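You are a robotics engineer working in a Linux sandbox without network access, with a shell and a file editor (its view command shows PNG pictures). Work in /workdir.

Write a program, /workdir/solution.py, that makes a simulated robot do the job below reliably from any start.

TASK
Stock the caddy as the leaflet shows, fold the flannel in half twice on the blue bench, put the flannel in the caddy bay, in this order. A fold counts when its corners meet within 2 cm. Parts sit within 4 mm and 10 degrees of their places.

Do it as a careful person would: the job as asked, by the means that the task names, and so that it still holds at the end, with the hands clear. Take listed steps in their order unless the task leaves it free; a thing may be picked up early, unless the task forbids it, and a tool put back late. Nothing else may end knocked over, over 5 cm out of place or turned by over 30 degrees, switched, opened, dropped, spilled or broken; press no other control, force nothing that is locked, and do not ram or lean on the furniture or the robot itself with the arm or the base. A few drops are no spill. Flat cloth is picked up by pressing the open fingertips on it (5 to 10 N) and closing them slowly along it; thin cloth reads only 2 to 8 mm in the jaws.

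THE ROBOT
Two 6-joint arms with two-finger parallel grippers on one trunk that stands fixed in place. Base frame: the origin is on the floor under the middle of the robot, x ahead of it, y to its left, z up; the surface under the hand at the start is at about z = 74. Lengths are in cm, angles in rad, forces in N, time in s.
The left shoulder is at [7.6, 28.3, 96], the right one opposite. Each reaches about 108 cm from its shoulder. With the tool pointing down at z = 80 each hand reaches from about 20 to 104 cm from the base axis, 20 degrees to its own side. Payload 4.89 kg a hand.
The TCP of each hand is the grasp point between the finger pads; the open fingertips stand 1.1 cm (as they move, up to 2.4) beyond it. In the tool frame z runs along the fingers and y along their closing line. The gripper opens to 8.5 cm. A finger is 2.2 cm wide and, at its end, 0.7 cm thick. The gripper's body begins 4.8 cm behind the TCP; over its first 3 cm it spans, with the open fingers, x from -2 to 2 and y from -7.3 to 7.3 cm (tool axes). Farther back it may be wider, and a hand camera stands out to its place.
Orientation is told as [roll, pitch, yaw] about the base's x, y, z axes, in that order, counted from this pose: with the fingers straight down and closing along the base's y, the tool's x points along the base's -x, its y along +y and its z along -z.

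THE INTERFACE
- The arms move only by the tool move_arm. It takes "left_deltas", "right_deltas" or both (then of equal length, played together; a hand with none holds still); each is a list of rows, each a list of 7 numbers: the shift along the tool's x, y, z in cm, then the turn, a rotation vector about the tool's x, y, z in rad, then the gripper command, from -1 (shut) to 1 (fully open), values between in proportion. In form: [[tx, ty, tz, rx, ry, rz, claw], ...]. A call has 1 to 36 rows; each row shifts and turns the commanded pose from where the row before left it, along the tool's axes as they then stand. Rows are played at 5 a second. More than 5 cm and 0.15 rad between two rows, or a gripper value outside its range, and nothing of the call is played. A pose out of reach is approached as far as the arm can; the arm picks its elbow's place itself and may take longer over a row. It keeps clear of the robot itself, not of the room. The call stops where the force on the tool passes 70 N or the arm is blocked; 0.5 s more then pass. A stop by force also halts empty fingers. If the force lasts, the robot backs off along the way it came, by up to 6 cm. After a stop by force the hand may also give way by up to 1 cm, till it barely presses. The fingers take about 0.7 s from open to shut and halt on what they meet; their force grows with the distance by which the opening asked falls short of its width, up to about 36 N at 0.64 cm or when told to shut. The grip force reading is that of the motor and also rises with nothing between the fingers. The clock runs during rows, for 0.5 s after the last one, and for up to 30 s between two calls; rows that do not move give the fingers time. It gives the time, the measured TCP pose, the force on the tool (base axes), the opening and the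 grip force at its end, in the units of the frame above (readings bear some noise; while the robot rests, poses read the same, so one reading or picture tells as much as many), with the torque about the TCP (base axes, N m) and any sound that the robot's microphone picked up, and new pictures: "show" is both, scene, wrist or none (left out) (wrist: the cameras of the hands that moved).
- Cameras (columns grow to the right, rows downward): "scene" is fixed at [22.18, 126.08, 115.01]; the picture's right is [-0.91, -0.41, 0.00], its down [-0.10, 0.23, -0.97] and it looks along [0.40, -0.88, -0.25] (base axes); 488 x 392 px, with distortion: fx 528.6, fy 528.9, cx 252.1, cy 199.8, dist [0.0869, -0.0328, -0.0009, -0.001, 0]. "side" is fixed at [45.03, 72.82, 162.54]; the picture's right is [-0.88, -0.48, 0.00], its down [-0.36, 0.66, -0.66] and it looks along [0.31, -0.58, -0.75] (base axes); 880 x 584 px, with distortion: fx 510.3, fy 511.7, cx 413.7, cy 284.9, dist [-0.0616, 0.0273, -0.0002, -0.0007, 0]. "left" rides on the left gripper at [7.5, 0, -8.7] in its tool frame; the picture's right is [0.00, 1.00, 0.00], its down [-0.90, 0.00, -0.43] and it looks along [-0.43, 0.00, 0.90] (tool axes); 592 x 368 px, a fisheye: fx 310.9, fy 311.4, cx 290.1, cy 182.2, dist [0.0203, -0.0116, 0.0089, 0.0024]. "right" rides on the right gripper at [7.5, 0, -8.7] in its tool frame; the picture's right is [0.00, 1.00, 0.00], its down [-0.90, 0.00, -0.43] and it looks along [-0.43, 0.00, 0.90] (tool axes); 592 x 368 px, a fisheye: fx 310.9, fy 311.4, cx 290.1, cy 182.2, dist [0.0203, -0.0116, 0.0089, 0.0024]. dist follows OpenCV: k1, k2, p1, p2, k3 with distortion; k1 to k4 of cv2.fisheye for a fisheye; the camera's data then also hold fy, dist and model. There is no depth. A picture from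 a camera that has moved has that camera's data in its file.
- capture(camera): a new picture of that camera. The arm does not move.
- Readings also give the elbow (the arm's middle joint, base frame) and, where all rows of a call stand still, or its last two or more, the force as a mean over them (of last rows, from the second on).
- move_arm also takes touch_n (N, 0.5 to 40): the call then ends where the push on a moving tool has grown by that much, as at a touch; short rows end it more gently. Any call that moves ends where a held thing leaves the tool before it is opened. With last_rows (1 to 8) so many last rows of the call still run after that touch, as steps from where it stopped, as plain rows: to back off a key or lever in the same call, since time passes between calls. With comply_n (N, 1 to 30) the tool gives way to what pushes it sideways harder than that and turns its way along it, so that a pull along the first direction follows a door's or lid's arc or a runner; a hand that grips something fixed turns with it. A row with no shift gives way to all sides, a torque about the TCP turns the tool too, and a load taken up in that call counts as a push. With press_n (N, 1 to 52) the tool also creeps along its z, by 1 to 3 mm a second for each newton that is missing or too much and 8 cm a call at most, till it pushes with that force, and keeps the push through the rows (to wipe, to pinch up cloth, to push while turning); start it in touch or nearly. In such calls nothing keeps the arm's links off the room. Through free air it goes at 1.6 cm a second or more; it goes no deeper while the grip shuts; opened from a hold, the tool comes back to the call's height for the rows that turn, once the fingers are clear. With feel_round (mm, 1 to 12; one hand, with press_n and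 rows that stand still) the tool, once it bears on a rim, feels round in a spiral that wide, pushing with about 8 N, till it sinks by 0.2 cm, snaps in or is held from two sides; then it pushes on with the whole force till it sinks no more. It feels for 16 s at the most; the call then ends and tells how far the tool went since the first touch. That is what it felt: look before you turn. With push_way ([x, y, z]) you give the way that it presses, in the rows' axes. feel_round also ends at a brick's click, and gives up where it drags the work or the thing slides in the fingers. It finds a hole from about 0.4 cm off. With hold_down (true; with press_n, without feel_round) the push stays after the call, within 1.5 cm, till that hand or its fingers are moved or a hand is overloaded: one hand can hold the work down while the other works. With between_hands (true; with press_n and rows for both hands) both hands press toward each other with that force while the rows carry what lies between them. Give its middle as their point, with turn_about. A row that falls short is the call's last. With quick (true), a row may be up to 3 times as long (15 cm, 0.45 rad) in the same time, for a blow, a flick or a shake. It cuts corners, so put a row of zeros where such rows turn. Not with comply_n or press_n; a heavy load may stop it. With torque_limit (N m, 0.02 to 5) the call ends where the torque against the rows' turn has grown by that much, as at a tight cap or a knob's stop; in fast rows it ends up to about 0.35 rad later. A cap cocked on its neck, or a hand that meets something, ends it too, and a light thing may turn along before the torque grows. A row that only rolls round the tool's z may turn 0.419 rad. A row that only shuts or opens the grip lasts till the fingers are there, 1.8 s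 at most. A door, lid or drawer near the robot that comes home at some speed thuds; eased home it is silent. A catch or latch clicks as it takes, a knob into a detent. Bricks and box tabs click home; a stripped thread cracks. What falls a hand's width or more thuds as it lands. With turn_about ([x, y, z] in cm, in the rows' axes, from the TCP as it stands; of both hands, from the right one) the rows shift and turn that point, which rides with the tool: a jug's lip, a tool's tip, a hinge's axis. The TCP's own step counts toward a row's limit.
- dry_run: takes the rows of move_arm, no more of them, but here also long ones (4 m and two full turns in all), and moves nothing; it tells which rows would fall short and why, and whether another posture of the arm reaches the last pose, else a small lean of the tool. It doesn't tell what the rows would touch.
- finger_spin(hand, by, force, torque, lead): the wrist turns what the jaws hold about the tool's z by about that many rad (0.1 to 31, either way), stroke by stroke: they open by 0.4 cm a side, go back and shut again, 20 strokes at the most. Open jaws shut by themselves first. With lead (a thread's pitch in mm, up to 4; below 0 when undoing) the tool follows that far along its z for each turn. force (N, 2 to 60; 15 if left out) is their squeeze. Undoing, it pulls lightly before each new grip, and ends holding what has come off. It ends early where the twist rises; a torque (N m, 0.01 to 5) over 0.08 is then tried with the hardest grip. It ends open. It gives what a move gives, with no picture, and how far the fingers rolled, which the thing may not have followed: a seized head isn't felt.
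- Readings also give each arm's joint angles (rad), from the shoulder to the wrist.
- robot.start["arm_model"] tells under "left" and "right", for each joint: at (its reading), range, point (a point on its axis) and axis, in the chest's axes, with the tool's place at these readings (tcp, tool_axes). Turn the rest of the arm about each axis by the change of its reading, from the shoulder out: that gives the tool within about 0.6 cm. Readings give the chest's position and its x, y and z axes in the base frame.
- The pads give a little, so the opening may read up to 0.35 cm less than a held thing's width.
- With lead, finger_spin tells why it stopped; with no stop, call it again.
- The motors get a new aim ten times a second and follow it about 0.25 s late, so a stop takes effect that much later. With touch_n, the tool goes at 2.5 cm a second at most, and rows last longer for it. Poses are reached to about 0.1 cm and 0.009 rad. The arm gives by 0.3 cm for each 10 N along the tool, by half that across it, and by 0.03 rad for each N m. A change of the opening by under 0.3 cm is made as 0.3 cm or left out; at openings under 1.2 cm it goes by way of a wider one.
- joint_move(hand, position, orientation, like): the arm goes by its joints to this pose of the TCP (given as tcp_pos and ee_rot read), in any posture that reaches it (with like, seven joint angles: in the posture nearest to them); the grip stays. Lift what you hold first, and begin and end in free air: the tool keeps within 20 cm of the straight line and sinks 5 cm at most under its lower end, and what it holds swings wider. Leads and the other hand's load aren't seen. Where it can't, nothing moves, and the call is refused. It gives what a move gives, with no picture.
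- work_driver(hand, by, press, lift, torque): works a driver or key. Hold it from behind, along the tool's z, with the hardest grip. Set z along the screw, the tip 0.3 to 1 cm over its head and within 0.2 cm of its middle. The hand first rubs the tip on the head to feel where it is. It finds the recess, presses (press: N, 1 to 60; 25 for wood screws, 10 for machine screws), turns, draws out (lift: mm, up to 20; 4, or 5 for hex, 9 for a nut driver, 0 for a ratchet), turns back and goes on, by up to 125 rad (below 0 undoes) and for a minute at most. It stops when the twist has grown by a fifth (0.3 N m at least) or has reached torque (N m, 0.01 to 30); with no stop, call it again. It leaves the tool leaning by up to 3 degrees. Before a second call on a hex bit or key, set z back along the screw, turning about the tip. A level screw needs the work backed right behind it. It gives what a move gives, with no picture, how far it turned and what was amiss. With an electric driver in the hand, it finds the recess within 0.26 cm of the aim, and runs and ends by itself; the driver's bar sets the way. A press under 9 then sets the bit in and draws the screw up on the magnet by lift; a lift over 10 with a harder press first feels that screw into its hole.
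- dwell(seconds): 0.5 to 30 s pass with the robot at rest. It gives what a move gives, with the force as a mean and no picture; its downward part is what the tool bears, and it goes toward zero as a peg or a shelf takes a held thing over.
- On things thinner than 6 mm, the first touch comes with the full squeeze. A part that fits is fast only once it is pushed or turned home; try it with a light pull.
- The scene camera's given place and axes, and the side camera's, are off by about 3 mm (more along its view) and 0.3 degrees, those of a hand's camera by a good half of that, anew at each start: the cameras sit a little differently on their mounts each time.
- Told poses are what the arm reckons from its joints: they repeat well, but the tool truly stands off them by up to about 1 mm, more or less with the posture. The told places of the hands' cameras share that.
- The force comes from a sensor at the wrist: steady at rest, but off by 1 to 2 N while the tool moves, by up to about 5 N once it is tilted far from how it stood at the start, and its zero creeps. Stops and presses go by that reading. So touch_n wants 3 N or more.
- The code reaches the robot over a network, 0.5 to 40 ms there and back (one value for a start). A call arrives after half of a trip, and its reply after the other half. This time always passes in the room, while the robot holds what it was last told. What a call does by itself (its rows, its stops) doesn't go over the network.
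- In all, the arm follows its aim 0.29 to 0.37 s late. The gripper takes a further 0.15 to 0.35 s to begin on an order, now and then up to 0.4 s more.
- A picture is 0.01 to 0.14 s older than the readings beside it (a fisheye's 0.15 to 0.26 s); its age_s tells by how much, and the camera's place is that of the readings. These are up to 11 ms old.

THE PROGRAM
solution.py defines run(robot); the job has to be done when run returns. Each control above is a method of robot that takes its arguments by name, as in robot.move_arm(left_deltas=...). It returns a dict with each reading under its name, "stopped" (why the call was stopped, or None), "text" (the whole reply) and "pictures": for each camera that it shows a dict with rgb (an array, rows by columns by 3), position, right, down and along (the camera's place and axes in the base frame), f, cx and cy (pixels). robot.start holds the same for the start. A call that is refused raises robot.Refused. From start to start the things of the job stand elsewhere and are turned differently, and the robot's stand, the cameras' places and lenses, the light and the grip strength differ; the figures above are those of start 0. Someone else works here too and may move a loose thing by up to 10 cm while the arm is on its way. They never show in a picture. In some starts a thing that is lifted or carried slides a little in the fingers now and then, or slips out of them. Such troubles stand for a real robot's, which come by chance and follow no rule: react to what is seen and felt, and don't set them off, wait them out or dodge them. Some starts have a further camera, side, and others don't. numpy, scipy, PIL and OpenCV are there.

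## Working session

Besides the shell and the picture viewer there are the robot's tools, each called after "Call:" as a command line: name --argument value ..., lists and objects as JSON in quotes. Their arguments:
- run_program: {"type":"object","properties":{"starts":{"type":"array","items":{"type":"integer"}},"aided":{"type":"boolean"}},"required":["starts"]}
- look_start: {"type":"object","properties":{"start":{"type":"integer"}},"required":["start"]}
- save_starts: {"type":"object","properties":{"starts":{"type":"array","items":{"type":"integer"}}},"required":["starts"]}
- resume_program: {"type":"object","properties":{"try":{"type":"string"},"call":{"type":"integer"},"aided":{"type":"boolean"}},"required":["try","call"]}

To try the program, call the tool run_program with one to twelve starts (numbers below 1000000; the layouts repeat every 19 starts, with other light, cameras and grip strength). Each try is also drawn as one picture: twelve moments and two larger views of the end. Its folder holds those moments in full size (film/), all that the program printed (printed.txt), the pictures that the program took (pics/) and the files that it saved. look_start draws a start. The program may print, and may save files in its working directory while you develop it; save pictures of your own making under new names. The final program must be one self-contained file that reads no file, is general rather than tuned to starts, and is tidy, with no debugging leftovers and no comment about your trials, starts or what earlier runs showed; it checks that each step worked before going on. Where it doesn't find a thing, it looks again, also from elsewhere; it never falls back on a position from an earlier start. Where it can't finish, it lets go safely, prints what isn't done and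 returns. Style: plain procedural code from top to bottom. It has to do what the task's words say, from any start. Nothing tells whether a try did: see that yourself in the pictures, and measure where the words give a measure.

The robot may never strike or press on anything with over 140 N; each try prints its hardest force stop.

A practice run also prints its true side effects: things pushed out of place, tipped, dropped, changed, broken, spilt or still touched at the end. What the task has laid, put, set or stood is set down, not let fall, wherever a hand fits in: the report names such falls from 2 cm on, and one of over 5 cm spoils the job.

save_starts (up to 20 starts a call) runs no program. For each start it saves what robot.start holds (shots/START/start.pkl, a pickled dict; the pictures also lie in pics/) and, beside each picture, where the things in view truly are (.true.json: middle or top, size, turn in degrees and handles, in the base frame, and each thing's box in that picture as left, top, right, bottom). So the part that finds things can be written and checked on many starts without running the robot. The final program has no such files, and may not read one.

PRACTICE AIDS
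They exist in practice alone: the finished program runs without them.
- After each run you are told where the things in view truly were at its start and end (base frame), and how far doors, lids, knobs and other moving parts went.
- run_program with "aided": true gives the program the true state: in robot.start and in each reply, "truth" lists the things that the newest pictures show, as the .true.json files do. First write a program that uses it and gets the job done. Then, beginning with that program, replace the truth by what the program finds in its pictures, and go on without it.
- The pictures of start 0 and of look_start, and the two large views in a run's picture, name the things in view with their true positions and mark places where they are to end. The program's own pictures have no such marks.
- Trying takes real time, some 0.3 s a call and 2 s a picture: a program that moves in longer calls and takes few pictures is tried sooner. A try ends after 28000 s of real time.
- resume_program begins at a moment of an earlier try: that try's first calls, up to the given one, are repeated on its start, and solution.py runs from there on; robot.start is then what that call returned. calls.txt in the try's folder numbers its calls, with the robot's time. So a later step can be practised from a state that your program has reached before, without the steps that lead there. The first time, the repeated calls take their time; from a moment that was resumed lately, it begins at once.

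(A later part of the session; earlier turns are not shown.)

```bash
cd /workdir && ls && wc -l src/*.py && ls runs/013_start0 && cat runs/013_start0/log.txt | tail -120
```

```text
all.py
build.py
dev
devcam.py
mont.py
off.py
pics
runs
shots
show.py
solution.py
src
src_old1
start0
t1.py
t2.py
t3.py
t4.py
t5.py
t6.py
t7.py
t8.py
truth.py
v
  349 src/a_core.py
  108 src/b_caddy.py
  145 src/c_parts.py
  285 src/d_stock.py
  143 src/e_flannel.py
  275 src/f_spread.py
  201 src/g_fold.py
 1506 total
calls.txt
film
film.png
log.txt
pics
printed.txt
s0209.pkl
s0239.pkl
solution.py
v0202.pkl
v0203.pkl
v0205.pkl
v0206.pkl
v0208.pkl
v0209.pkl
v0212.pkl
v0220.pkl
v0226.pkl
v0235.pkl
v0236.pkl
v0238.pkl
v0239.pkl
v0242.pkl
v0250.pkl
v0256.pkl
v0264.pkl
v0266.pkl
v0272.pkl
[289|201|2]    mv left [ 63.5   26.92 117.33] err [ 0.   -0.08  0.03] 0.003 ypl [-0.  0.  0.] F [0.1, -0.3, -0.5] w 8.51 0.1   
[289|201|2]    mv right [ 63.7  -27.03 117.2 ] err [ 0.2  -0.03 -0.1 ] 0.009 ypl [-0.   -0.01 -0.  ] F [0.0, 0.1, 0.0] w 8.51 0.1   
[289|202|3]    look left
[289|203|4]    look right
[291|204|5]    mv left [ 79.41  21.06 111.35] err [-0.09  0.06  0.05] 0.004 ypl [-0. -0. -0.] F [-0.5, 0.0, -0.3] w 8.51 0.1   
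[291|204|5]    mv right [ 79.37 -20.93 111.36] err [-0.13  0.07  0.06] 0.004 ypl [ 0. -0. -0.] F [0.0, 0.2, 0.3] w 8.51 0.1   
[291|205|6]    look left
[291|206|7]    look right
[291|206|8] place [78.  0.] 5.0 19.080421 96.46242791885346
[294|207|10]    mv left [ 85.87  25.43 109.  ] err [0.05 0.05 0.02] 0.007 ypl [ 0.01  0.05 -0.01] F [-0.7, 0.1, -0.1] w 8.51 0.0   
[294|207|10]    mv right [ 81.53  -0.3  108.  ] err [ 0.11 -0.06 -0.  ] 0.006 ypl [-0.01  0.18  0.1 ] F [0.4, -0.6, -0.4] w 8.51 0.0   
[294|208|11]    look left
[294|209|12]    look right
[294|209|12] FT overview [[97.4, 22.6, 74.4], [95.0, 13.3, 74.1], [95.9, 4.3, 76.1], [80.1, 21.1, 74.1]] open 0.28 top 79.9 sides [17.4  9.6  9.3 23.1] [18.4 16.8]
[294|209|12] choices False 245 []
[294|209|12] KEEP round 209
[297|210|15]    mv right [ 46.08 -49.98 103.93] err [ 0.08  0.02 -0.07] 0.010 ypl [0.01 0.01 0.01] F [0.1, 0.8, 0.4] w 8.51 0.1   
[301|211|17]    mv left [81.99 11.61 87.39] err [-0.15  0.05 -0.01] 0.005 ypl [-1.46 -0.   -0.  ] F [-0.4, -0.1, -0.8] w 5.04 0.1   
[301|212|19]    look left
[302|213|20]    mv left [82.62 14.19 80.47] err [ 0.03 -0.03  0.07] 0.005 ypl [-1.46 -0.   -0.  ] F [0.0, -0.1, -0.2] w 3.05 0.1   
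[305|214|28]    mv left [82.65 14.2  76.54] err [ 0.06 -0.02  0.94] 0.005 ypl [-1.46 -0.   -0.  ] F [-0.1, 0.0, 1.0] w 3.05 0.0 stopped in row 13 (left hand): the force on the tool changed by as much as was asked; the commanded pose now l {'touch_n': 4.0} 
[308|215|37]    mv left [84.12 14.4  76.57] err [-0.02  0.03  0.03] 0.004 ypl [-1.46  0.    0.  ] F [-2.9, -0.5, 7.4] w 0.2 35.2  {'press_n': 6.0} 
[308|215|37] PINCH left [80.2  13.96] 3.0 h 0.14 w 0.2 35.2 ypl [-1.46  0.    0.  ]
[308|215|38] place [88. 29.] 5.0529556 15.302956 84.88796126761073
[314|216|61]    mv left [ 78.11 -10.44 117.84] err [-0.12 -0.01 -0.35] 0.003 ypl [-0.22  0.34 -0.25] F [-0.3, 0.2, -1.1] w 0.17 34.4   
[314|217|62] FT hang [[77.1, -10.4, 84.6], [86.4, -7.5, 82.4], [75.0, -10.4, 100.8], [73.3, -12.9, 111.3]] open 0.15 top 117.4 sides [27.1 10.  21.8 10.9] [16.3 32.2]
[320|218|83]    mv left [88.1  28.96 77.4 ] err [ 0.1  -0.04  0.  ] 0.005 ypl [-0.22  0.   -0.  ] F [0.0, -0.5, 0.1] w 0.17 34.0   
[323|219|98]    mv right [81.87 -0.35 96.51] err [ 0.   -0.04  0.02] 0.005 ypl [0. 0. 0.] F [0.3, 0.3, -0.1] w 8.51 0.1   
[323|220|99]    look right
[323|220|99] KITE 30.229214566843623 [80.91 -0.4 ] [] [82.47  0.1 ]
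[323|220|99] FT kite [[80.8, -0.7, 74.8], [87.4, -0.2, 74.4], [86.6, 12.0, 74.2], [81.5, 27.0, 77.4]] open 0.47 top 77.4 sides [27.8  6.6 12.2 16.2] [14. 28.]
[325|221|107]    mv left [88.12 28.96 77.39] err [0.   0.   0.01] 0.000 ypl [-0.22  0.   -0.  ] F [-0.4, -0.2, 0.0] w 2.97 0.2   
[327|222|112]    mv left [88.08 28.96 80.85] err [-0.04  0.   -0.04] 0.002 ypl [-0.22  0.   -0.  ] F [-0.3, -0.3, -0.5] w 5.07 0.1   
[328|223|114]    mv left [88.14 28.96 88.5 ] err [0.05 0.   0.1 ] 0.006 ypl [-0.22 -0.    0.  ] F [-0.2, -0.3, -0.7] w 8.51 0.1   
[331|224|120]    mv left [ 45.94  49.96 103.76] err [-0.06 -0.04 -0.24] 0.005 ypl [ 0.  0. -0.] F [-0.1, -0.4, -0.3] w 8.51 0.0   
[333|225|123]    mv right [84.89  1.01 87.39] err [-0.04 -0.05 -0.01] 0.007 ypl [-0.01  0.02  0.01] F [0.3, 0.1, 0.2] w 5.04 0.1   
[333|226|124]    look right
[334|227|126]    mv right [82.49  2.47 80.46] err [ 0.03 -0.01  0.06] 0.002 ypl [-0.01  0.    0.  ] F [0.1, 0.1, 0.5] w 3.05 0.1   
[337|228|134]    mv right [82.52  2.49 76.6 ] err [0.06 0.01 1.  ] 0.003 ypl [-0.01 -0.    0.  ] F [0.1, -0.1, 1.5] w 3.05 0.1 stopped in row 13 (right hand): the force on the tool changed by as much as was asked; the commanded pose now  {'touch_n': 4.0} 
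[340|229|147]    mv right [82.58  3.9  76.65] err [ 0.05 -0.09  0.05] 0.008 ypl [-0.01  0.   -0.  ] F [-0.2, -2.4, 6.1] w 0.11 19.0  {'press_n': 6.0} 
[340|229|147] PINCH right [82.44  0.08] 3.0 h 0.2 w 0.11 19.0 ypl [-0.01  0.    0.  ]
[340|229|147] place [ 87. -26.] 5.0368967 14.302956 84.89622730787492
[346|230|168]    mv right [ 77.17  13.37 117.98] err [-0.01  0.02 -0.17] 0.006 ypl [0.22 0.36 0.28] F [0.3, -1.4, -1.1] w 0.08 17.9   
[346|230|168] TROUBLE the flannel slipped out of the fingers
[347|231|174]    mv right [ 77.17  13.36 117.98] err [ 0.   -0.01  0.  ] 0.000 ypl [0.22 0.36 0.28] F [0.4, -1.7, -1.1] w 2.97 0.0   
[349|232|176]    mv left [ 45.99  50.   103.77] err [ 0.01  0.01 -0.  ] 0.004 ypl [ 0. -0. -0.] F [0.0, -0.8, -0.7] w 8.51 0.0   
[349|232|176]    mv right [ 77.13  13.35 117.93] err [-0.06 -0.04 -0.07] 0.003 ypl [0.23 0.35 0.27] F [0.6, -1.7, -0.7] w 8.51 0.1   
[352|233|184]    mv right [ 46.   -49.88 103.8 ] err [ 0.    0.12 -0.2 ] 0.011 ypl [0.01 0.   0.01] F [0.6, 0.3, 0.2] w 8.51 0.1   
[356|234|191]    mv left [ 79.08   2.4  109.06] err [-0.06 -0.    0.06] 0.006 ypl [ 0.    0.05 -0.02] F [-0.5, -0.1, -0.7] w 8.51 0.2   
[356|234|191]    mv right [ 80.86 -20.6  108.89] err [ 0.17 -0.19 -0.26] 0.006 ypl [-0. -0. -0.] F [0.1, 0.1, 0.3] w 8.51 0.0   
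[356|235|193]    look left
[356|236|194]    look right
[358|237|198]    mv left [ 77.53  25.17 109.14] err [ 0.11  0.02 -0.01] 0.003 ypl [0. 0. 0.] F [-0.5, -0.3, -0.4] w 8.51 0.1   
[358|237|198]    mv right [ 75.89   2.23 108.94] err [-0.03 -0.01 -0.06] 0.006 ypl [0.   0.04 0.02] F [0.2, 0.3, 0.1] w 8.51 0.0   
[358|238|199]    look left
[358|239|200]    look right
[358|239|201] FT overview [[74.7, 8.9, 74.5], [81.7, 6.3, 74.1], [78.2, 13.3, 74.1], [74.5, 21.9, 74.4]] open 0.22 top 82.2 sides [13.   7.5  7.8  9.4] [ 5.6 17.2]
[358|239|201] choices False 185 []
[358|239|201] KEEP round 239
[362|240|204]    mv right [ 45.92 -49.93 103.93] err [-0.08  0.07 -0.07] 0.007 ypl [-0.    0.01  0.  ] F [0.6, 0.7, -0.1] w 8.51 0.0   
[365|241|208]    mv left [83.22  7.01 87.37] err [-0.03 -0.09 -0.03] 0.003 ypl [ 0.53  0.   -0.  ] F [0.0, -0.4, -0.1] w 5.04 0.0   
[365|242|209]    look left
[366|243|212]    mv left [80.38  7.   80.39] err [-0.01  0.02 -0.01] 0.006 ypl [0.52 0.   0.  ] F [0.0, -0.3, -0.4] w 3.05 0.1   
[369|244|222]    mv left [80.44  7.02 76.9 ] err [0.05 0.04 1.3 ] 0.003 ypl [ 0.53 -0.    0.  ] F [-0.6, -0.5, 1.8] w 3.05 0.0 stopped in row 11 (left hand): the force on the tool changed by as much as was asked; the commanded pose now l {'touch_n': 4.0} 
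[372|245|233]    mv left [79.7   8.19 76.84] err [ 0.02 -0.12 -0.06] 0.007 ypl [ 0.53  0.01 -0.  ] F [1.1, -3.6, 6.9] w 0.2 28.6  {'press_n': 6.0} 
[372|245|233] PINCH left [81.61  4.91] 3.0 h 0.5 w 0.2 28.6 ypl [0.53 0.   0.  ]
[372|245|234] place [88. 29.] 5.0529556 15.302956 84.88796126761073
[377|246|255]    mv left [ 78.35 -10.33 117.88] err [ 0.12  0.1  -0.31] 0.005 ypl [-0.22  0.33 -0.25] F [-0.4, -0.2, -1.7] w 0.2 28.0   
[377|247|256] FT hang [[75.1, -11.1, 92.8], [80.0, -13.6, 111.4], [75.5, -12.3, 94.8], [84.3, -2.7, 83.5]] open 0.15 top 118.5 sides [15.5 19.4 17.2 17.2] [ 2.4 30.3]
[383|248|279]    mv left [88.06 29.04 77.39] err [ 0.06  0.04 -0.01] 0.006 ypl [-0.23  0.    0.  ] F [0.1, -1.0, -0.7] w 0.2 28.5   
[387|249|292]    mv right [81.84 -0.24 96.5 ] err [ 0.02 -0.02  0.01] 0.004 ypl [-0. -0.  0.] F [0.5, -0.2, 0.2] w 8.51 0.1   
[387|250|293]    look right
[387|250|294] KITE 29.24920727450608 [86.77 -0.17] [(array([86.79, -0.39]), np.float64(-0.4), (12.3, 7.800000000000001))] [92.92  2.79]
[387|250|294] FT kite [[76.9, 9.7, 75.8], [88.1, 23.2, 74.6], [84.1, 7.4, 76.1], [84.9, 3.6, 74.2]] open 0.42 top 77.2 sides [10.2 17.6 16.4  4.3] [ 7.6 19.9]
[389|251|300]    mv left [88.08 28.99 77.35] err [0.02 0.08 0.03] 0.002 ypl [-0.22  0.    0.  ] F [0.0, -0.5, -0.5] w 3.0 0.0   
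[391|252|305]    mv left [88.04 28.97 80.88] err [-0.04 -0.02  0.03] 0.000 ypl [-0.22  0.    0.  ] F [0.0, -0.5, -1.0] w 5.01 0.0   
[392|253|307]    mv left [88.05 29.   88.4 ] err [0.01 0.03 0.  ] 0.005 ypl [-0.22 -0.   -0.  ] F [-0.1, -0.3, -0.8] w 8.48 0.0   
[395|254|310]    mv left [ 46.02  50.01 103.85] err [ 0.02  0.01 -0.15] 0.001 ypl [0. 0. 0.] F [-0.1, -0.6, -0.7] w 8.48 0.0   
[397|255|312]    mv right [94.08  4.11 87.2 ] err [ 0.07 -0.07  0.01] 0.007 ypl [0.38 0.37 0.19] F [0.2, -1.7, -1.1] w 5.04 0.0   
[397|256|313]    look right
[399|257|315]    mv right [91.24  5.   80.29] err [-0.06  0.05 -0.  ] 0.003 ypl [0.38 0.28 0.11] F [0.7, -0.9, -0.7] w 3.05 0.1   
[402|258|318]    mv right [91.28  4.92 76.77] err [-0.02 -0.03  1.28] 0.005 ypl [0.38 0.28 0.11] F [0.0, -0.8, 0.6] w 3.05 0.3 stopped in row 11 (right hand): the force on the tool changed by as much as was asked; the commanded pose now  {'touch_n': 4.0} 
[404|259|325]    mv right [90.86  6.31 76.79] err [ 0.13 -0.01  0.02] 0.009 ypl [0.37 0.29 0.1 ] F [1.1, -3.4, 5.6] w 0.2 20.0  {'press_n': 6.0} 
[404|259|325] PINCH right [92.83  2.97] 3.0 h 0.48 w 0.2 20.0 ypl [0.37 0.28 0.11]
[404|259|325] place [ 87. -26.] 5.0368967 14.302956 84.89622730787492
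[410|260|341]    mv right [ 77.27  13.39 117.72] err [ 0.09  0.04 -0.43] 0.008 ypl [0.22 0.36 0.29] F [0.3, -1.8, -1.2] w 0.17 20.0   
[410|261|342] FT hang [[77.2, 16.6, 79.1], [81.7, 15.7, 83.7], [73.6, 11.1, 109.5], [80.7, 11.8, 100.9]] open 0.11 top 117.6 sides [22.6  6.5 27.4 11.2] [31.1 17.7]
[416|262|358]    mv right [ 86.98 -26.09  77.52] err [-0.02 -0.09  0.12] 0.005 ypl [ 0.22  0.   -0.  ] F [0.2, 0.4, 0.7] w 0.17 19.7   
[419|263|366]    mv left [80.81  3.16 96.41] err [ 0.07 -0.01 -0.08] 0.000 ypl [0. 0. 0.] F [0.2, -0.3, -0.6] w 8.48 0.0   
[419|264|368]    look left
[419|264|368] KITE 34.47771699213823 [76.78  6.83] [(array([76.85,  7.08]), np.float64(0.8), (8.3, 11.3))] [81.93  4.65]
[419|264|368] FT kite [[77.0, 7.2, 74.1], [81.8, 3.8, 74.5], [79.4, -26.7, 74.1], [88.0, -14.7, 74.1]] open 0.36 top 78.7 sides [24.5  5.9 30.6 14.8] [34.  19.5]
[421|265|372]    mv left [83.92  3.04 87.39] err [-0.09  0.1  -0.01] 0.000 ypl [-0.31  0.    0.  ] F [-0.4, -0.2, -0.8] w 5.01 0.0   
[421|266|373]    look left
[422|267|376]    mv left [81.28  2.4  80.38] err [ 0.07 -0.02 -0.02] 0.002 ypl [-0.31  0.   -0.  ] F [-0.2, -0.5, -0.2] w 3.0 0.1   
[425|268|383]    mv left [81.19  2.38 76.69] err [-0.02 -0.04  1.09] 0.002 ypl [-0.31  0.   -0.  ] F [-0.6, -0.6, 1.0] w 3.0 0.4 stopped in row 12 (left hand): the force on the tool changed by as much as was asked; the commanded pose now l {'touch_n': 4.0} 
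[428|269|391]    mv left [80.78  1.12 76.69] err [0.04 0.17 0.  ] 0.008 ypl [-0.3   0.    0.01] F [0.3, 2.0, 7.7] w 0.08 2.0  {'press_n': 6.0} 
[428|269|391] PINCH left [81.94  4.71] 3.0 h 0.29 w 0.08 2.0 ypl [-0.31  0.    0.  ]
[430|270|396]    mv left [80.72  0.98 79.33] err [-0.06 -0.14 -0.36] 0.010 ypl [-0.31 -0.01  0.  ] F [0.0, -0.5, -0.9] w 4.0 0.1   
[431|271|401]    mv left [83.96  3.11 87.39] err [-0.06  0.11 -0.01] 0.005 ypl [-0.3  0.   0. ] F [-0.2, -0.7, -0.6] w 5.01 0.1   
[431|272|402]    look left
[431|272|403] TROUBLE the flannel is not where it was
```

```bash
cd /workdir && cat src/a_core.py src/e_flannel.py
```

```text
"""Stock the shoe-shine caddy, spread and fold the flannel, and lay it in the caddy's bay.

Lengths are in cm, angles in rad, all in the base frame. Everything is found with the hand cameras.
"""
import math
import time, pickle  #DEV

import cv2
import numpy as np
from scipy import ndimage
from scipy.optimize import least_squares
from scipy.spatial.transform import Rotation

BENCH_Z = 74.0
UP = np.array([0.0, 0.0, 1.0])
DOWN = np.diag([-1.0, 1.0, -1.0])
HANDS = ("left", "right")
OTHER = {"left": "right", "right": "left"}
SIDE = {"left": 1.0, "right": -1.0}
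CAMERA_AT = np.array([7.5, 0.0, -8.7])
OPEN = 8.5

state = {}
np.set_printoptions(precision=2, suppress=True, linewidth=200)  #DEV
def log(*a):  #DEV
    if 'logf' in state: print(f"[{state['reply']['time']:.0f}|{state['calls']}|{time.time()-state['t0']:.0f}]", *a, file=state['logf'], flush=True)  #DEV
def ft(tag, snap=False):  #DEV
    if snap:  #DEV
        r = state["robot"].capture(camera="scene"); state["calls"] += 1  #DEV
        if r.get("truth"): state["T"].update({t["name"]: t for t in r["truth"]})  #DEV
    f = state["T"].get("flannel")  #DEV
    if f and "own_corners" in f: c = np.array(f["own_corners"]); log("FT", tag, c.tolist(), "open", f["lies_open"], "top", f["top_z"], "sides", np.linalg.norm(c - np.roll(c, 1, 0), axis=1).round(1), np.linalg.norm(c[:2] - c[2:], axis=1).round(1)); return c  #DEV


def keep(tag):  #DEV
    pickle.dump({k: v for k, v in state.items() if k not in ("robot", "logf", "reply", "pose", "t0")}, open(f"s{state['calls']:04d}.pkl", "wb")); log("KEEP", tag, state["calls"])  #DEV
def restore(robot, path):  #DEV
    begin(robot); state.update(pickle.load(open("/workdir/runs/" + path, "rb"))); note(robot.start); state["calls"] -= 1  #DEV
class Trouble(Exception):
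    """A step did not work out."""


# ---------------------------------------------------------------- geometry

def unit(v):
    return np.asarray(v, float) / (np.linalg.norm(v) + 1e-12)


def heading(angle):
    return np.array([math.cos(angle), math.sin(angle)])


def bearing(v):
    return math.atan2(v[1], v[0])


def across(v):
    return np.array([-v[1], v[0]])


def wrap(angle, period=2 * math.pi):
    return (angle + period / 2) % period - period / 2


def at_height(xy, z):
    return np.array([xy[0], xy[1], z], float)


def spin(rotvec):
    return Rotation.from_rotvec(rotvec).as_matrix()


def angle_between(a, b):
    return Rotation.from_matrix(a.T @ b).magnitude()


def tool_axes(yaw=0.0, lean=(0.0, 0.0)):
    """Fingers down, turned by yaw, then their tips swung toward `lean` by its length."""
    return spin([lean[1], -lean[0], 0.0]) @ spin(yaw * UP) @ DOWN


def yaw_and_lean(axes):
    lean = unit(axes[:2, 2]) * math.acos(np.clip(-axes[2, 2], -1, 1))
    return bearing((spin([-lean[1], lean[0], 0.0]) @ axes @ DOWN)[:, 0]), lean


def tip_length(width):
    """How far the fingertips stand beyond the TCP at this opening."""
    return math.sqrt(5.73 ** 2 - (width / 2 - 0.54) ** 2) - 3.27


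def shoulder(hand):
    return np.array([6.0, 42.0 * SIDE[hand], 96.0])


def spare_reach(hand, position, axes):
    """Length left in the arm at this pose; negative where the pose cannot be taken."""
    wrist = position - 24.2 * axes[:, 2] - shoulder(hand)
    distance = np.hypot(*wrist[:2])
    if distance < 30:
        return -1.0
    plane = bearing(wrist) + SIDE[hand] * math.asin(13.4 / distance)
    normal = at_height(across(heading(plane)), 0)
    link = np.cross(axes[:, 2], normal)
    if np.linalg.norm(link) < 0.35 or abs(wrap(yaw_and_lean(axes)[0] - plane)) > 2.8:
        return -1.0
    return 81.7 - np.linalg.norm(wrist - (wrist @ normal) * normal - 10.0 * unit(link))


def outward(hand, xy):
    return unit(np.asarray(xy)[:2] - shoulder(hand)[:2])


# ---------------------------------------------------------------- moving the arms

def note(reply):
    state["reply"] = reply
    state["calls"] += 1  #DEV
    if reply.get("truth"): state["T"].update({t["name"]: t for t in reply["truth"]})  #DEV
    for hand in HANDS:
        axes = Rotation.from_euler("xyz", reply[hand + "_ee_rot"]).as_matrix() @ DOWN
        state["pose"][hand] = (np.array(reply[hand + "_tcp_pos"], float), axes)
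    return reply


def begin(robot):
    state.update(robot=robot, pose={}, mount={hand: np.zeros(6) for hand in HANDS})
    state.update(calls=-1, T={}, t0=time.time(), logf=open("log.txt", "w"), shots=0)  #DEV
    note(robot.start)
    state["asked"] = {hand: min(opening(hand), OPEN) for hand in HANDS}


def place_of(hand):
    return state["pose"][hand][0]


def axes_of(hand):
    return state["pose"][hand][1]


def opening(hand):
    return state["reply"][hand + "_width"]


def play(tracks, **options):
    """Plays lists of (position, axes, opening), one entry a row. Tells whether nothing stopped them."""
    count = max(len(track) for track in tracks.values())
    tracks = {hand: track + track[-1:] * (count - len(track)) for hand, track in tracks.items()}
    before = dict(state["pose"])
    for first in range(0, count, 36):
        deltas = {}
        for hand, track in tracks.items():
            rows = []
            for position, axes, width in track[first:first + 36]:
                last_position, last_axes = before[hand]
                turn = Rotation.from_matrix(last_axes.T @ axes).as_rotvec()
                row = [*last_axes.T @ (position - last_position), *turn, np.clip(2 * width / OPEN - 1, -1, 1)]
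                rows.append([float(value) for value in row])
                before[hand] = (position, axes)
                state["asked"][hand] = width
            deltas[hand + "_deltas"] = rows
        reply = note(state["robot"].move_arm(**deltas, show="none", **options))
        for h in tracks: log("   mv", h, place_of(h), "err", place_of(h) - before[h][0], f"{angle_between(axes_of(h), before[h][1]):.3f}", "ypl", np.r_[yaw_and_lean(axes_of(h))], "F", reply[h + "_contact_force"], "w", opening(h), reply[h + "_grip_force"], (reply["stopped"] or "")[:110], options or "", [v for k, v in reply.items() if "sound" in k or "heard" in k] or "")  #DEV
        if reply["stopped"] or max(np.linalg.norm(place_of(hand) - before[hand][0]) for hand in tracks) > 2.0:
            return False
    return True


def travel(ways, step=4.0, rest=0, **options):
    """Takes the hands together through lists of (position, axes, opening); None keeps a value."""
    now = {hand: (*state["pose"][hand], state["asked"][hand]) for hand in ways}
    tracks = {hand: [] for hand in ways}
    for index in range(max(len(way) for way in ways.values())):
        goals, count = {}, 1
        for hand, way in ways.items():
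            wish = (*way[min(index, len(way) - 1)], None, None)
            goals[hand] = [old if new is None else new for old, new in zip(now[hand], wish)]
            turn = np.r_[yaw_and_lean(goals[hand][1])] - np.r_[yaw_and_lean(now[hand][1])]
            count = max(count, math.ceil(np.linalg.norm(goals[hand][0] - now[hand][0]) / step),
                        math.ceil((abs(turn[0]) + np.linalg.norm(turn[1:])) / 0.14))
        for hand in ways:
            start, end = (np.r_[(pose[0], *yaw_and_lean(pose[1]))] for pose in (now[hand], goals[hand]))
            for mix in np.linspace(start, end, count + 1)[1:]:
                tracks[hand].append((mix[:3], tool_axes(mix[3], mix[4:]), goals[hand][2]))
        now = goals
    return play({hand: track + track[-1:] * rest for hand, track in tracks.items()}, **options)


def move(hand, position=None, axes=None, width=None, **options):
    return travel({hand: [(position, axes, width)]}, **options)


def settle(hand, position, axes):
    """Trims away what is left of the pose error."""
    for _ in range(4):
        tip_error = place_of(hand) - position + 5 * (axes_of(hand) - axes)[:, 2]
        if np.linalg.norm(tip_error) < 0.04 and angle_between(axes_of(hand), axes) < 0.006:
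            break
        move(hand, position, axes, rest=1)


def route(hand, position, axes, height, width=None):
    """Way points that go up to `height`, across and down again."""
    start = place_of(hand)
    way = [(at_height(start, height),)] if start[2] < height - 0.5 else []
    way.append((at_height(position, max(height, position[2])), axes, width))
    return way + ([(position,)] if position[2] < height else [])


def park(*hands):
    rests = {hand: np.array([46.0, 50.0 * SIDE[hand], 104.0]) for hand in hands}
    ways = {hand: route(hand, rest, tool_axes(), BENCH_Z + 14) for hand, rest in rests.items() if np.linalg.norm(place_of(hand) - rest) > 1}
    if ways:
        travel(ways, step=4.8)


# ---------------------------------------------------------------- pictures

def mounted(view, mount):
    """The camera's place and axes, corrected for how it sits on the hand."""
    position, axes = view["told"]
    return {**view, "position": position + axes @ mount[:3], "axes": axes @ spin(mount[3:])}


def project(view, points):
    local = (np.asarray(points, float) - view["position"]) @ view["axes"]
    radius = np.hypot(local[..., 0], local[..., 1]) + 1e-9
    angle = np.arctan2(radius, local[..., 2])
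    bent = angle * np.polyval([*view["dist"][::-1], 1.0], angle ** 2)
    return view["centre"] + view["focal"] * local[..., :2] * (bent / radius)[..., None]


def rays(view, pixels):
    flat = (np.asarray(pixels, float) - view["centre"]) / view["focal"]
    bent = np.linalg.norm(flat, axis=-1) + 1e-9
    angle = bent
    for _ in range(5):
        angle = bent / np.polyval([*view["dist"][::-1], 1.0], angle ** 2)
    local = np.concatenate([flat * (np.sin(angle) / bent)[..., None], np.cos(angle)[..., None]], -1)
    return local @ view["axes"].T


def on_level(view, pixels, z):
    ray = rays(view, pixels)
    return view["position"] + ray * ((z - view["position"][2]) / np.minimum(ray[..., 2], -1e-3))[..., None]


def sample(image, pixels, outside=0.0):
    return ndimage.map_coordinates(np.asarray(image, np.float32), [pixels[..., 1], pixels[..., 0]], order=1, cval=outside)


def box_points(xs, ys, zs):
    return np.array([[x, y, z] for x in xs for y in ys for z in zs], float)


def hull_mask(view, clouds, margin=0):
    mask = np.zeros(view["rgb"].shape[:2], np.uint8)
    for cloud in clouds:
        cv2.fillConvexPoly(mask, cv2.convexHull(np.round(project(view, cloud)).astype(np.int32)), 1)
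    return cv2.dilate(mask, disc(margin)) > 0


def disc(radius):
    return cv2.getStructuringElement(cv2.MORPH_ELLIPSE, (2 * int(radius) + 1,) * 2)


def finger_clouds(position, axes, width):
    """Convex point sets that cover the fingers and their links."""
    half, tip, clouds = width / 2, tip_length(width), []
    for side in (-1, 1):
        end = box_points((-1.1, 1.1), (side * half, side * (half + 0.75)), (tip,))
        root = box_points((-1.1, 1.1), (side * half, side * (half + 1.3)), (tip - 3.8,))
        knuckle = box_points((-1.9, 1.9), (side * (half + 0.1), side * (half + 3.3)), (tip - 3.9,))
        base = box_points((-2.0, 2.0), (side * 0.5, side * 7.0), (-4.8, -7.0))
        clouds += [np.vstack([end, root]), np.vstack([knuckle, base])]
    return [position + cloud @ axes.T for cloud in clouds]


def make_view(picture, hand, pose, width):
    """A picture with its camera, and with its colours taken relative to the bench's blue."""
    axes = np.array([picture["right"], picture["down"], picture["along"]], float).T
    view = mounted({"rgb": np.asarray(picture["rgb"]), "told": (np.array(picture["position"], float), axes),
                    "centre": np.array([picture["cx"], picture["cy"]]), "dist": list(picture["dist"]),
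                    "focal": np.array([picture["f"], picture["fy"]]), "pose": pose}, state["mount"][hand])
    colour = cv2.GaussianBlur(view["rgb"].astype(np.float32), (0, 0), 0.8) + 1
    blue = (colour[..., 2] > 1.3 * colour[..., 0]) & (colour[..., 2] > 1.1 * colour[..., 1]) & (colour[..., 2] > 40)
    if blue.mean() > 0.04 or ("blue", hand) not in state:
        state["blue", hand] = np.median(colour[blue], 0) if blue.any() else np.array([70.0, 87.0, 107.0])
    colour /= state["blue", hand]
    logs = np.log(colour)
    view.update(colour=colour, red=logs[..., 0] - logs[..., 1], blue=logs[..., 2] - logs[..., 1], light=logs[..., 1])
    view["seen"] = ~hull_mask(view, finger_clouds(*pose, width), 7)
    view["bench"] = (np.abs(view["red"] - view["blue"]) < 0.2) & (np.abs(view["blue"]) < 0.14) & view["seen"]
    return view


def look(hand):
    reply = state["robot"].capture(camera=hand)
    picture = reply["pictures"][hand]
    state["calls"] += 1; state["shots"] += 1  #DEV
    if reply.get("truth"): state["T"].update({t["name"]: t for t in reply["truth"]})  #DEV
    pickle.dump((picture, hand, state["pose"][hand], opening(hand), state["mount"][hand], reply.get("truth")), open(f"v{state['calls']:04d}.pkl", "wb"))  #DEV
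    log("   look", hand)  #DEV
    return make_view(picture, hand, state["pose"][hand], opening(hand))


def camera_pose(camera, yaw=0.0, lean=(0.0, 0.0)):
    axes = tool_axes(yaw, lean)
    return np.asarray(camera, float) - axes @ CAMERA_AT, axes


# ---------------------------------------------------------------- maps of the bench

CELL = 0.25
MAP_ORIGIN = np.array([40.0, -80.0])
MAP_XY = MAP_ORIGIN + CELL * np.stack(np.mgrid[:380, :640], -1)


def to_map(view, image, z=BENCH_Z):
    points = np.concatenate([MAP_XY, np.full(MAP_XY.shape[:2] + (1,), z)], -1)
    return sample(image, project(view, points))


def map_value(grid, xy, outside=0.0):
    return sample(grid, ((np.asarray(xy)[..., :2] - MAP_ORIGIN) / CELL)[..., ::-1], outside)


def largest(mask):
    labels, count = ndimage.label(mask)
    return labels == 1 + np.argmax(np.bincount(labels.ravel())[1:]) if count else np.zeros_like(mask, bool)


def filled_hull(mask):
    hull = np.zeros(mask.shape, np.uint8)
    if mask.any():
        cv2.fillConvexPoly(hull, cv2.convexHull(np.argwhere(mask)[:, ::-1].astype(np.int32)), 1)
    return hull > 0


def bare_bench(views):
    """Map of where some picture shows the bare blue top."""
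    bare = np.any([to_map(view, view["bench"]) > 0.5 for view in views], 0).astype(np.uint8)
    return cv2.morphologyEx(cv2.morphologyEx(bare, cv2.MORPH_CLOSE, disc(1)), cv2.MORPH_OPEN, disc(2)) > 0


def depth_inside(mask):
    return ndimage.distance_transform_edt(mask) * CELL




# ---------------------------------------------------------------- seeing the flannel

SHEET = 30.0
STRIDE = 0.1


def flannel_mask(view):
    """The flannel's pixels. Its sheen is as pale as the caddy's wood, so before the caddy only full orange counts."""
    warm = view["colour"][..., 0] - view["colour"][..., 2]
    level = np.maximum(cv2.dilate(warm, disc(4)), 0.5 * np.exp(view["light"]))
    solid = (warm > 0.45 * level) | (view["red"] - view["blue"] > 0.9)
    orange = cv2.morphologyEx(coloured(view, "flannel").astype(np.uint8), cv2.MORPH_OPEN, disc(2)) > 0
    caddy = hull_mask(view, caddy_clouds(), 4)
    pale = cv2.morphologyEx(((view["red"] > 0.4) & (view["blue"] < -0.25) & ~caddy).astype(np.uint8), cv2.MORPH_OPEN, disc(2))
    labels, count = ndimage.label(solid & (cv2.dilate(pale | orange, disc(5)) > 0) & view["seen"])
    votes = np.bincount(labels[orange & (view["red"] > 0.62)], minlength=count + 1) * (np.arange(count + 1) > 0)
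    return ndimage.binary_fill_holes(labels == votes.argmax()) & (votes.max() > 60)


def flannel_outline(views):
    """Evenly spaced points round the flannel, anticlockwise, and whether bare bench is seen beside each."""
    masks = [flannel_mask(view) for view in views]
    spots = np.vstack([on_level(view, np.argwhere(mask)[::9, ::-1], BENCH_Z) for view, mask in zip(views, masks)])
    if len(spots) < 30:
        raise Trouble("the flannel is not in sight")
    origin = np.median(spots, 0) - [35.0, 35.0, -0.1]
    cells = origin + STRIDE * np.stack([*np.mgrid[:700, :700], np.zeros((700, 700))], -1)
    cloth, bare = False, False
    for view, mask in zip(views, masks):
        pixels = project(view, cells)
        share = sample(cv2.GaussianBlur(mask.astype(np.float32), (0, 0), 0.7), pixels)
        blue = cv2.dilate(((view["red"] - view["blue"] < 0.25) & (view["light"] > -0.9) & view["seen"]).astype(np.uint8), disc(3))
        clear = cv2.erode(view["seen"].astype(np.uint8), disc(4), borderValue=0)
        cloth, bare = cloth | (share > 0.5), bare | ((share <= 0.5) & (sample(blue & clear, pixels) > 0.5))
    sheet = largest((cv2.morphologyEx(cloth.astype(np.uint8), cv2.MORPH_CLOSE, disc(10)) > 0) & ~bare).astype(np.uint8)
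    if sheet.sum() * STRIDE ** 2 < 10:
        raise Trouble("the flannel is not in sight")
    border = max(cv2.findContours(sheet, cv2.RETR_EXTERNAL, cv2.CHAIN_APPROX_NONE)[0], key=len)[:, 0]
    if cv2.contourArea(border, True) > 0:
        border = border[::-1]
    real = sample(cv2.dilate(bare.astype(np.uint8), disc(2)), border)
    points = origin[:2] + STRIDE * ndimage.gaussian_filter1d(border[:, ::-1].astype(float), 1.5, axis=0, mode="wrap")
    run = np.r_[0, np.cumsum(np.linalg.norm(np.diff(points, axis=0), axis=1))]
    even = np.arange(0, run[-1], STRIDE)
    return np.stack([np.interp(even, run, axis) for axis in points.T], 1), np.interp(even, run, real) > 0.99


def fit_line(points):
    """A point on the line, its direction from the first point to the last, and the scatter about it."""
    middle = points.mean(0)
    _, sizes, directions = np.linalg.svd(points - middle, full_matrices=False)
    return middle, directions[0] * np.sign(directions[0] @ (points[-1] - points[0])), sizes[1] / math.sqrt(len(points))


def straight_run(points, real, index, way, skip):
    """The line that the outline follows from `skip` points past the index on, and for how long."""
    cells = (index + way * np.arange(skip, 300)) % len(points)
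    line, length = fit_line(points[cells[:20]]), 20
    for end in range(25, len(cells), 5):
        longer = fit_line(points[cells[:end]])
        stray = abs((points[cells[end]] - longer[0]) @ across(longer[1]))
        if longer[2] > 0.06 + 0.0012 * end or stray > 0.25 + 0.003 * end or not real[cells[end]]:
            break
        line, length = longer if end <= 70 else line, end
    return (*line, (skip + length) * STRIDE, real[cells[:20]].mean())


def corner_at(points, real, index, skip):
    """The corner that two straight runs make round this point, or None."""
    first, out, rough, length, seen = straight_run(points, real, index, 1, skip)
    second, home, other_rough, other_length, other_seen = straight_run(points, real, index, -1, skip)
    angle = wrap(bearing(home) - bearing(out))
    if not 0.6 < angle < 2.3 or min(seen, other_seen) < 0.7 or not real[index]:
        return None
    apex = first + out * np.linalg.solve(np.array([out, -home]).T, second - first)[0]
    inward = unit(out + home)
    blunt = ((points[(index + np.arange(-20, 21)) % len(points)] - apex) @ inward).min()
    score = (0.1 * min(length, 8) + 0.1 * min(other_length, 8) - 2.0 * abs(angle - math.pi / 2)
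             - 0.6 * abs(blunt - 0.25) - 3.0 * (rough + other_rough) - 0.01 * (skip - 8))
    return {"apex": apex, "tip": apex + (blunt - 0.2) * inward, "inward": inward, "arms": (out, home),
            "lengths": (length, other_length), "angle": angle, "blunt": blunt, "score": score}


def find_corners(points, real):
    """Places where the outline looks like a corner of the sheet, the likeliest first."""
    back, ahead = points - np.roll(points, 25, 0), np.roll(points, -25, 0) - points
    turn = wrap(np.arctan2(ahead[:, 1], ahead[:, 0]) - np.arctan2(back[:, 1], back[:, 0]))
    corners = []
    for index in np.nonzero((turn == ndimage.maximum_filter1d(turn, 41, mode="wrap")) & (turn > 0.7))[0]:
        fits = [corner for corner in (corner_at(points, real, index, skip) for skip in (8, 22)) if corner]
        corners += sorted(fits, key=lambda corner: -corner["score"])[:1]
    return sorted(corners, key=lambda corner: -corner["score"])


def edge_spot(points, index):
    """A place on the outline and the way into the cloth there."""
    along = points[(index + 10) % len(points)] - points[index - 10]
    return {"tip": points[index], "inward": across(unit(along))}


def note_room(views):
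    """Keeps a map of how far each place is from the things on the bench and from its edge."""
    cloth = np.any([to_map(view, flannel_mask(view)) > 0.5 for view in views], 0)
    free = bare_bench(views) | (cv2.dilate(cloth.astype(np.uint8), disc(2)) > 0)
    sightings = np.sum([to_map(view, cv2.erode(view["seen"].astype(np.uint8), disc(3), borderValue=0)) > 0.5 for view in views], 0)
    state["free"] = free | (state.get("free", sightings == 0) & (sightings < 2))
    taken = cv2.morphologyEx((state["top"] & ~state["free"]).astype(np.uint8), cv2.MORPH_OPEN, disc(5)) > 0
    taken |= caddy_map(0.0)
    state["room"] = depth_inside(~taken) - depth_inside(taken)
    state["inside"] = depth_inside(state["top"]) - depth_inside(~state["top"])


def watching_pose(hand, xy, distance):
    """A pose that has this place in the middle of the picture's free part."""
    for lean in np.arange(0.0, 1.0, 0.05):
        axes = tool_axes(0.0, lean * outward(hand, xy))
        position = at_height(xy, BENCH_Z) - distance * axes @ unit([-0.23, 0.0, 1.0]) - axes @ CAMERA_AT
        if spare_reach(hand, position, axes) > 1.5:
            return position, axes
    raise Trouble("a place on the bench is out of reach")


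def overview():
    """The flannel's outline as both hands see it from above."""
    for _ in range(3):
        xy = state["flannel"]
        goals = {hand: watching_pose(hand, [xy[0], np.clip(xy[1] + 11 * SIDE[hand], *sorted((-10 * SIDE[hand], 50 * SIDE[hand])))], 45.0)
                 for hand in HANDS}
        travel({hand: [(*goals[hand], OPEN)] for hand in HANDS}, step=4.8, rest=2)
        views = [look(hand) for hand in HANDS]
        try:
            points, real = flannel_outline(views)
        except Trouble:
            views = survey()
            points, real = flannel_outline(views)
        state["flannel"] = (points.min(0) + points.max(0)) / 2
        if np.linalg.norm(state["flannel"] - xy) < 7:
            break
    note_room(views)
    ft("overview")  #DEV
    return points, real
```

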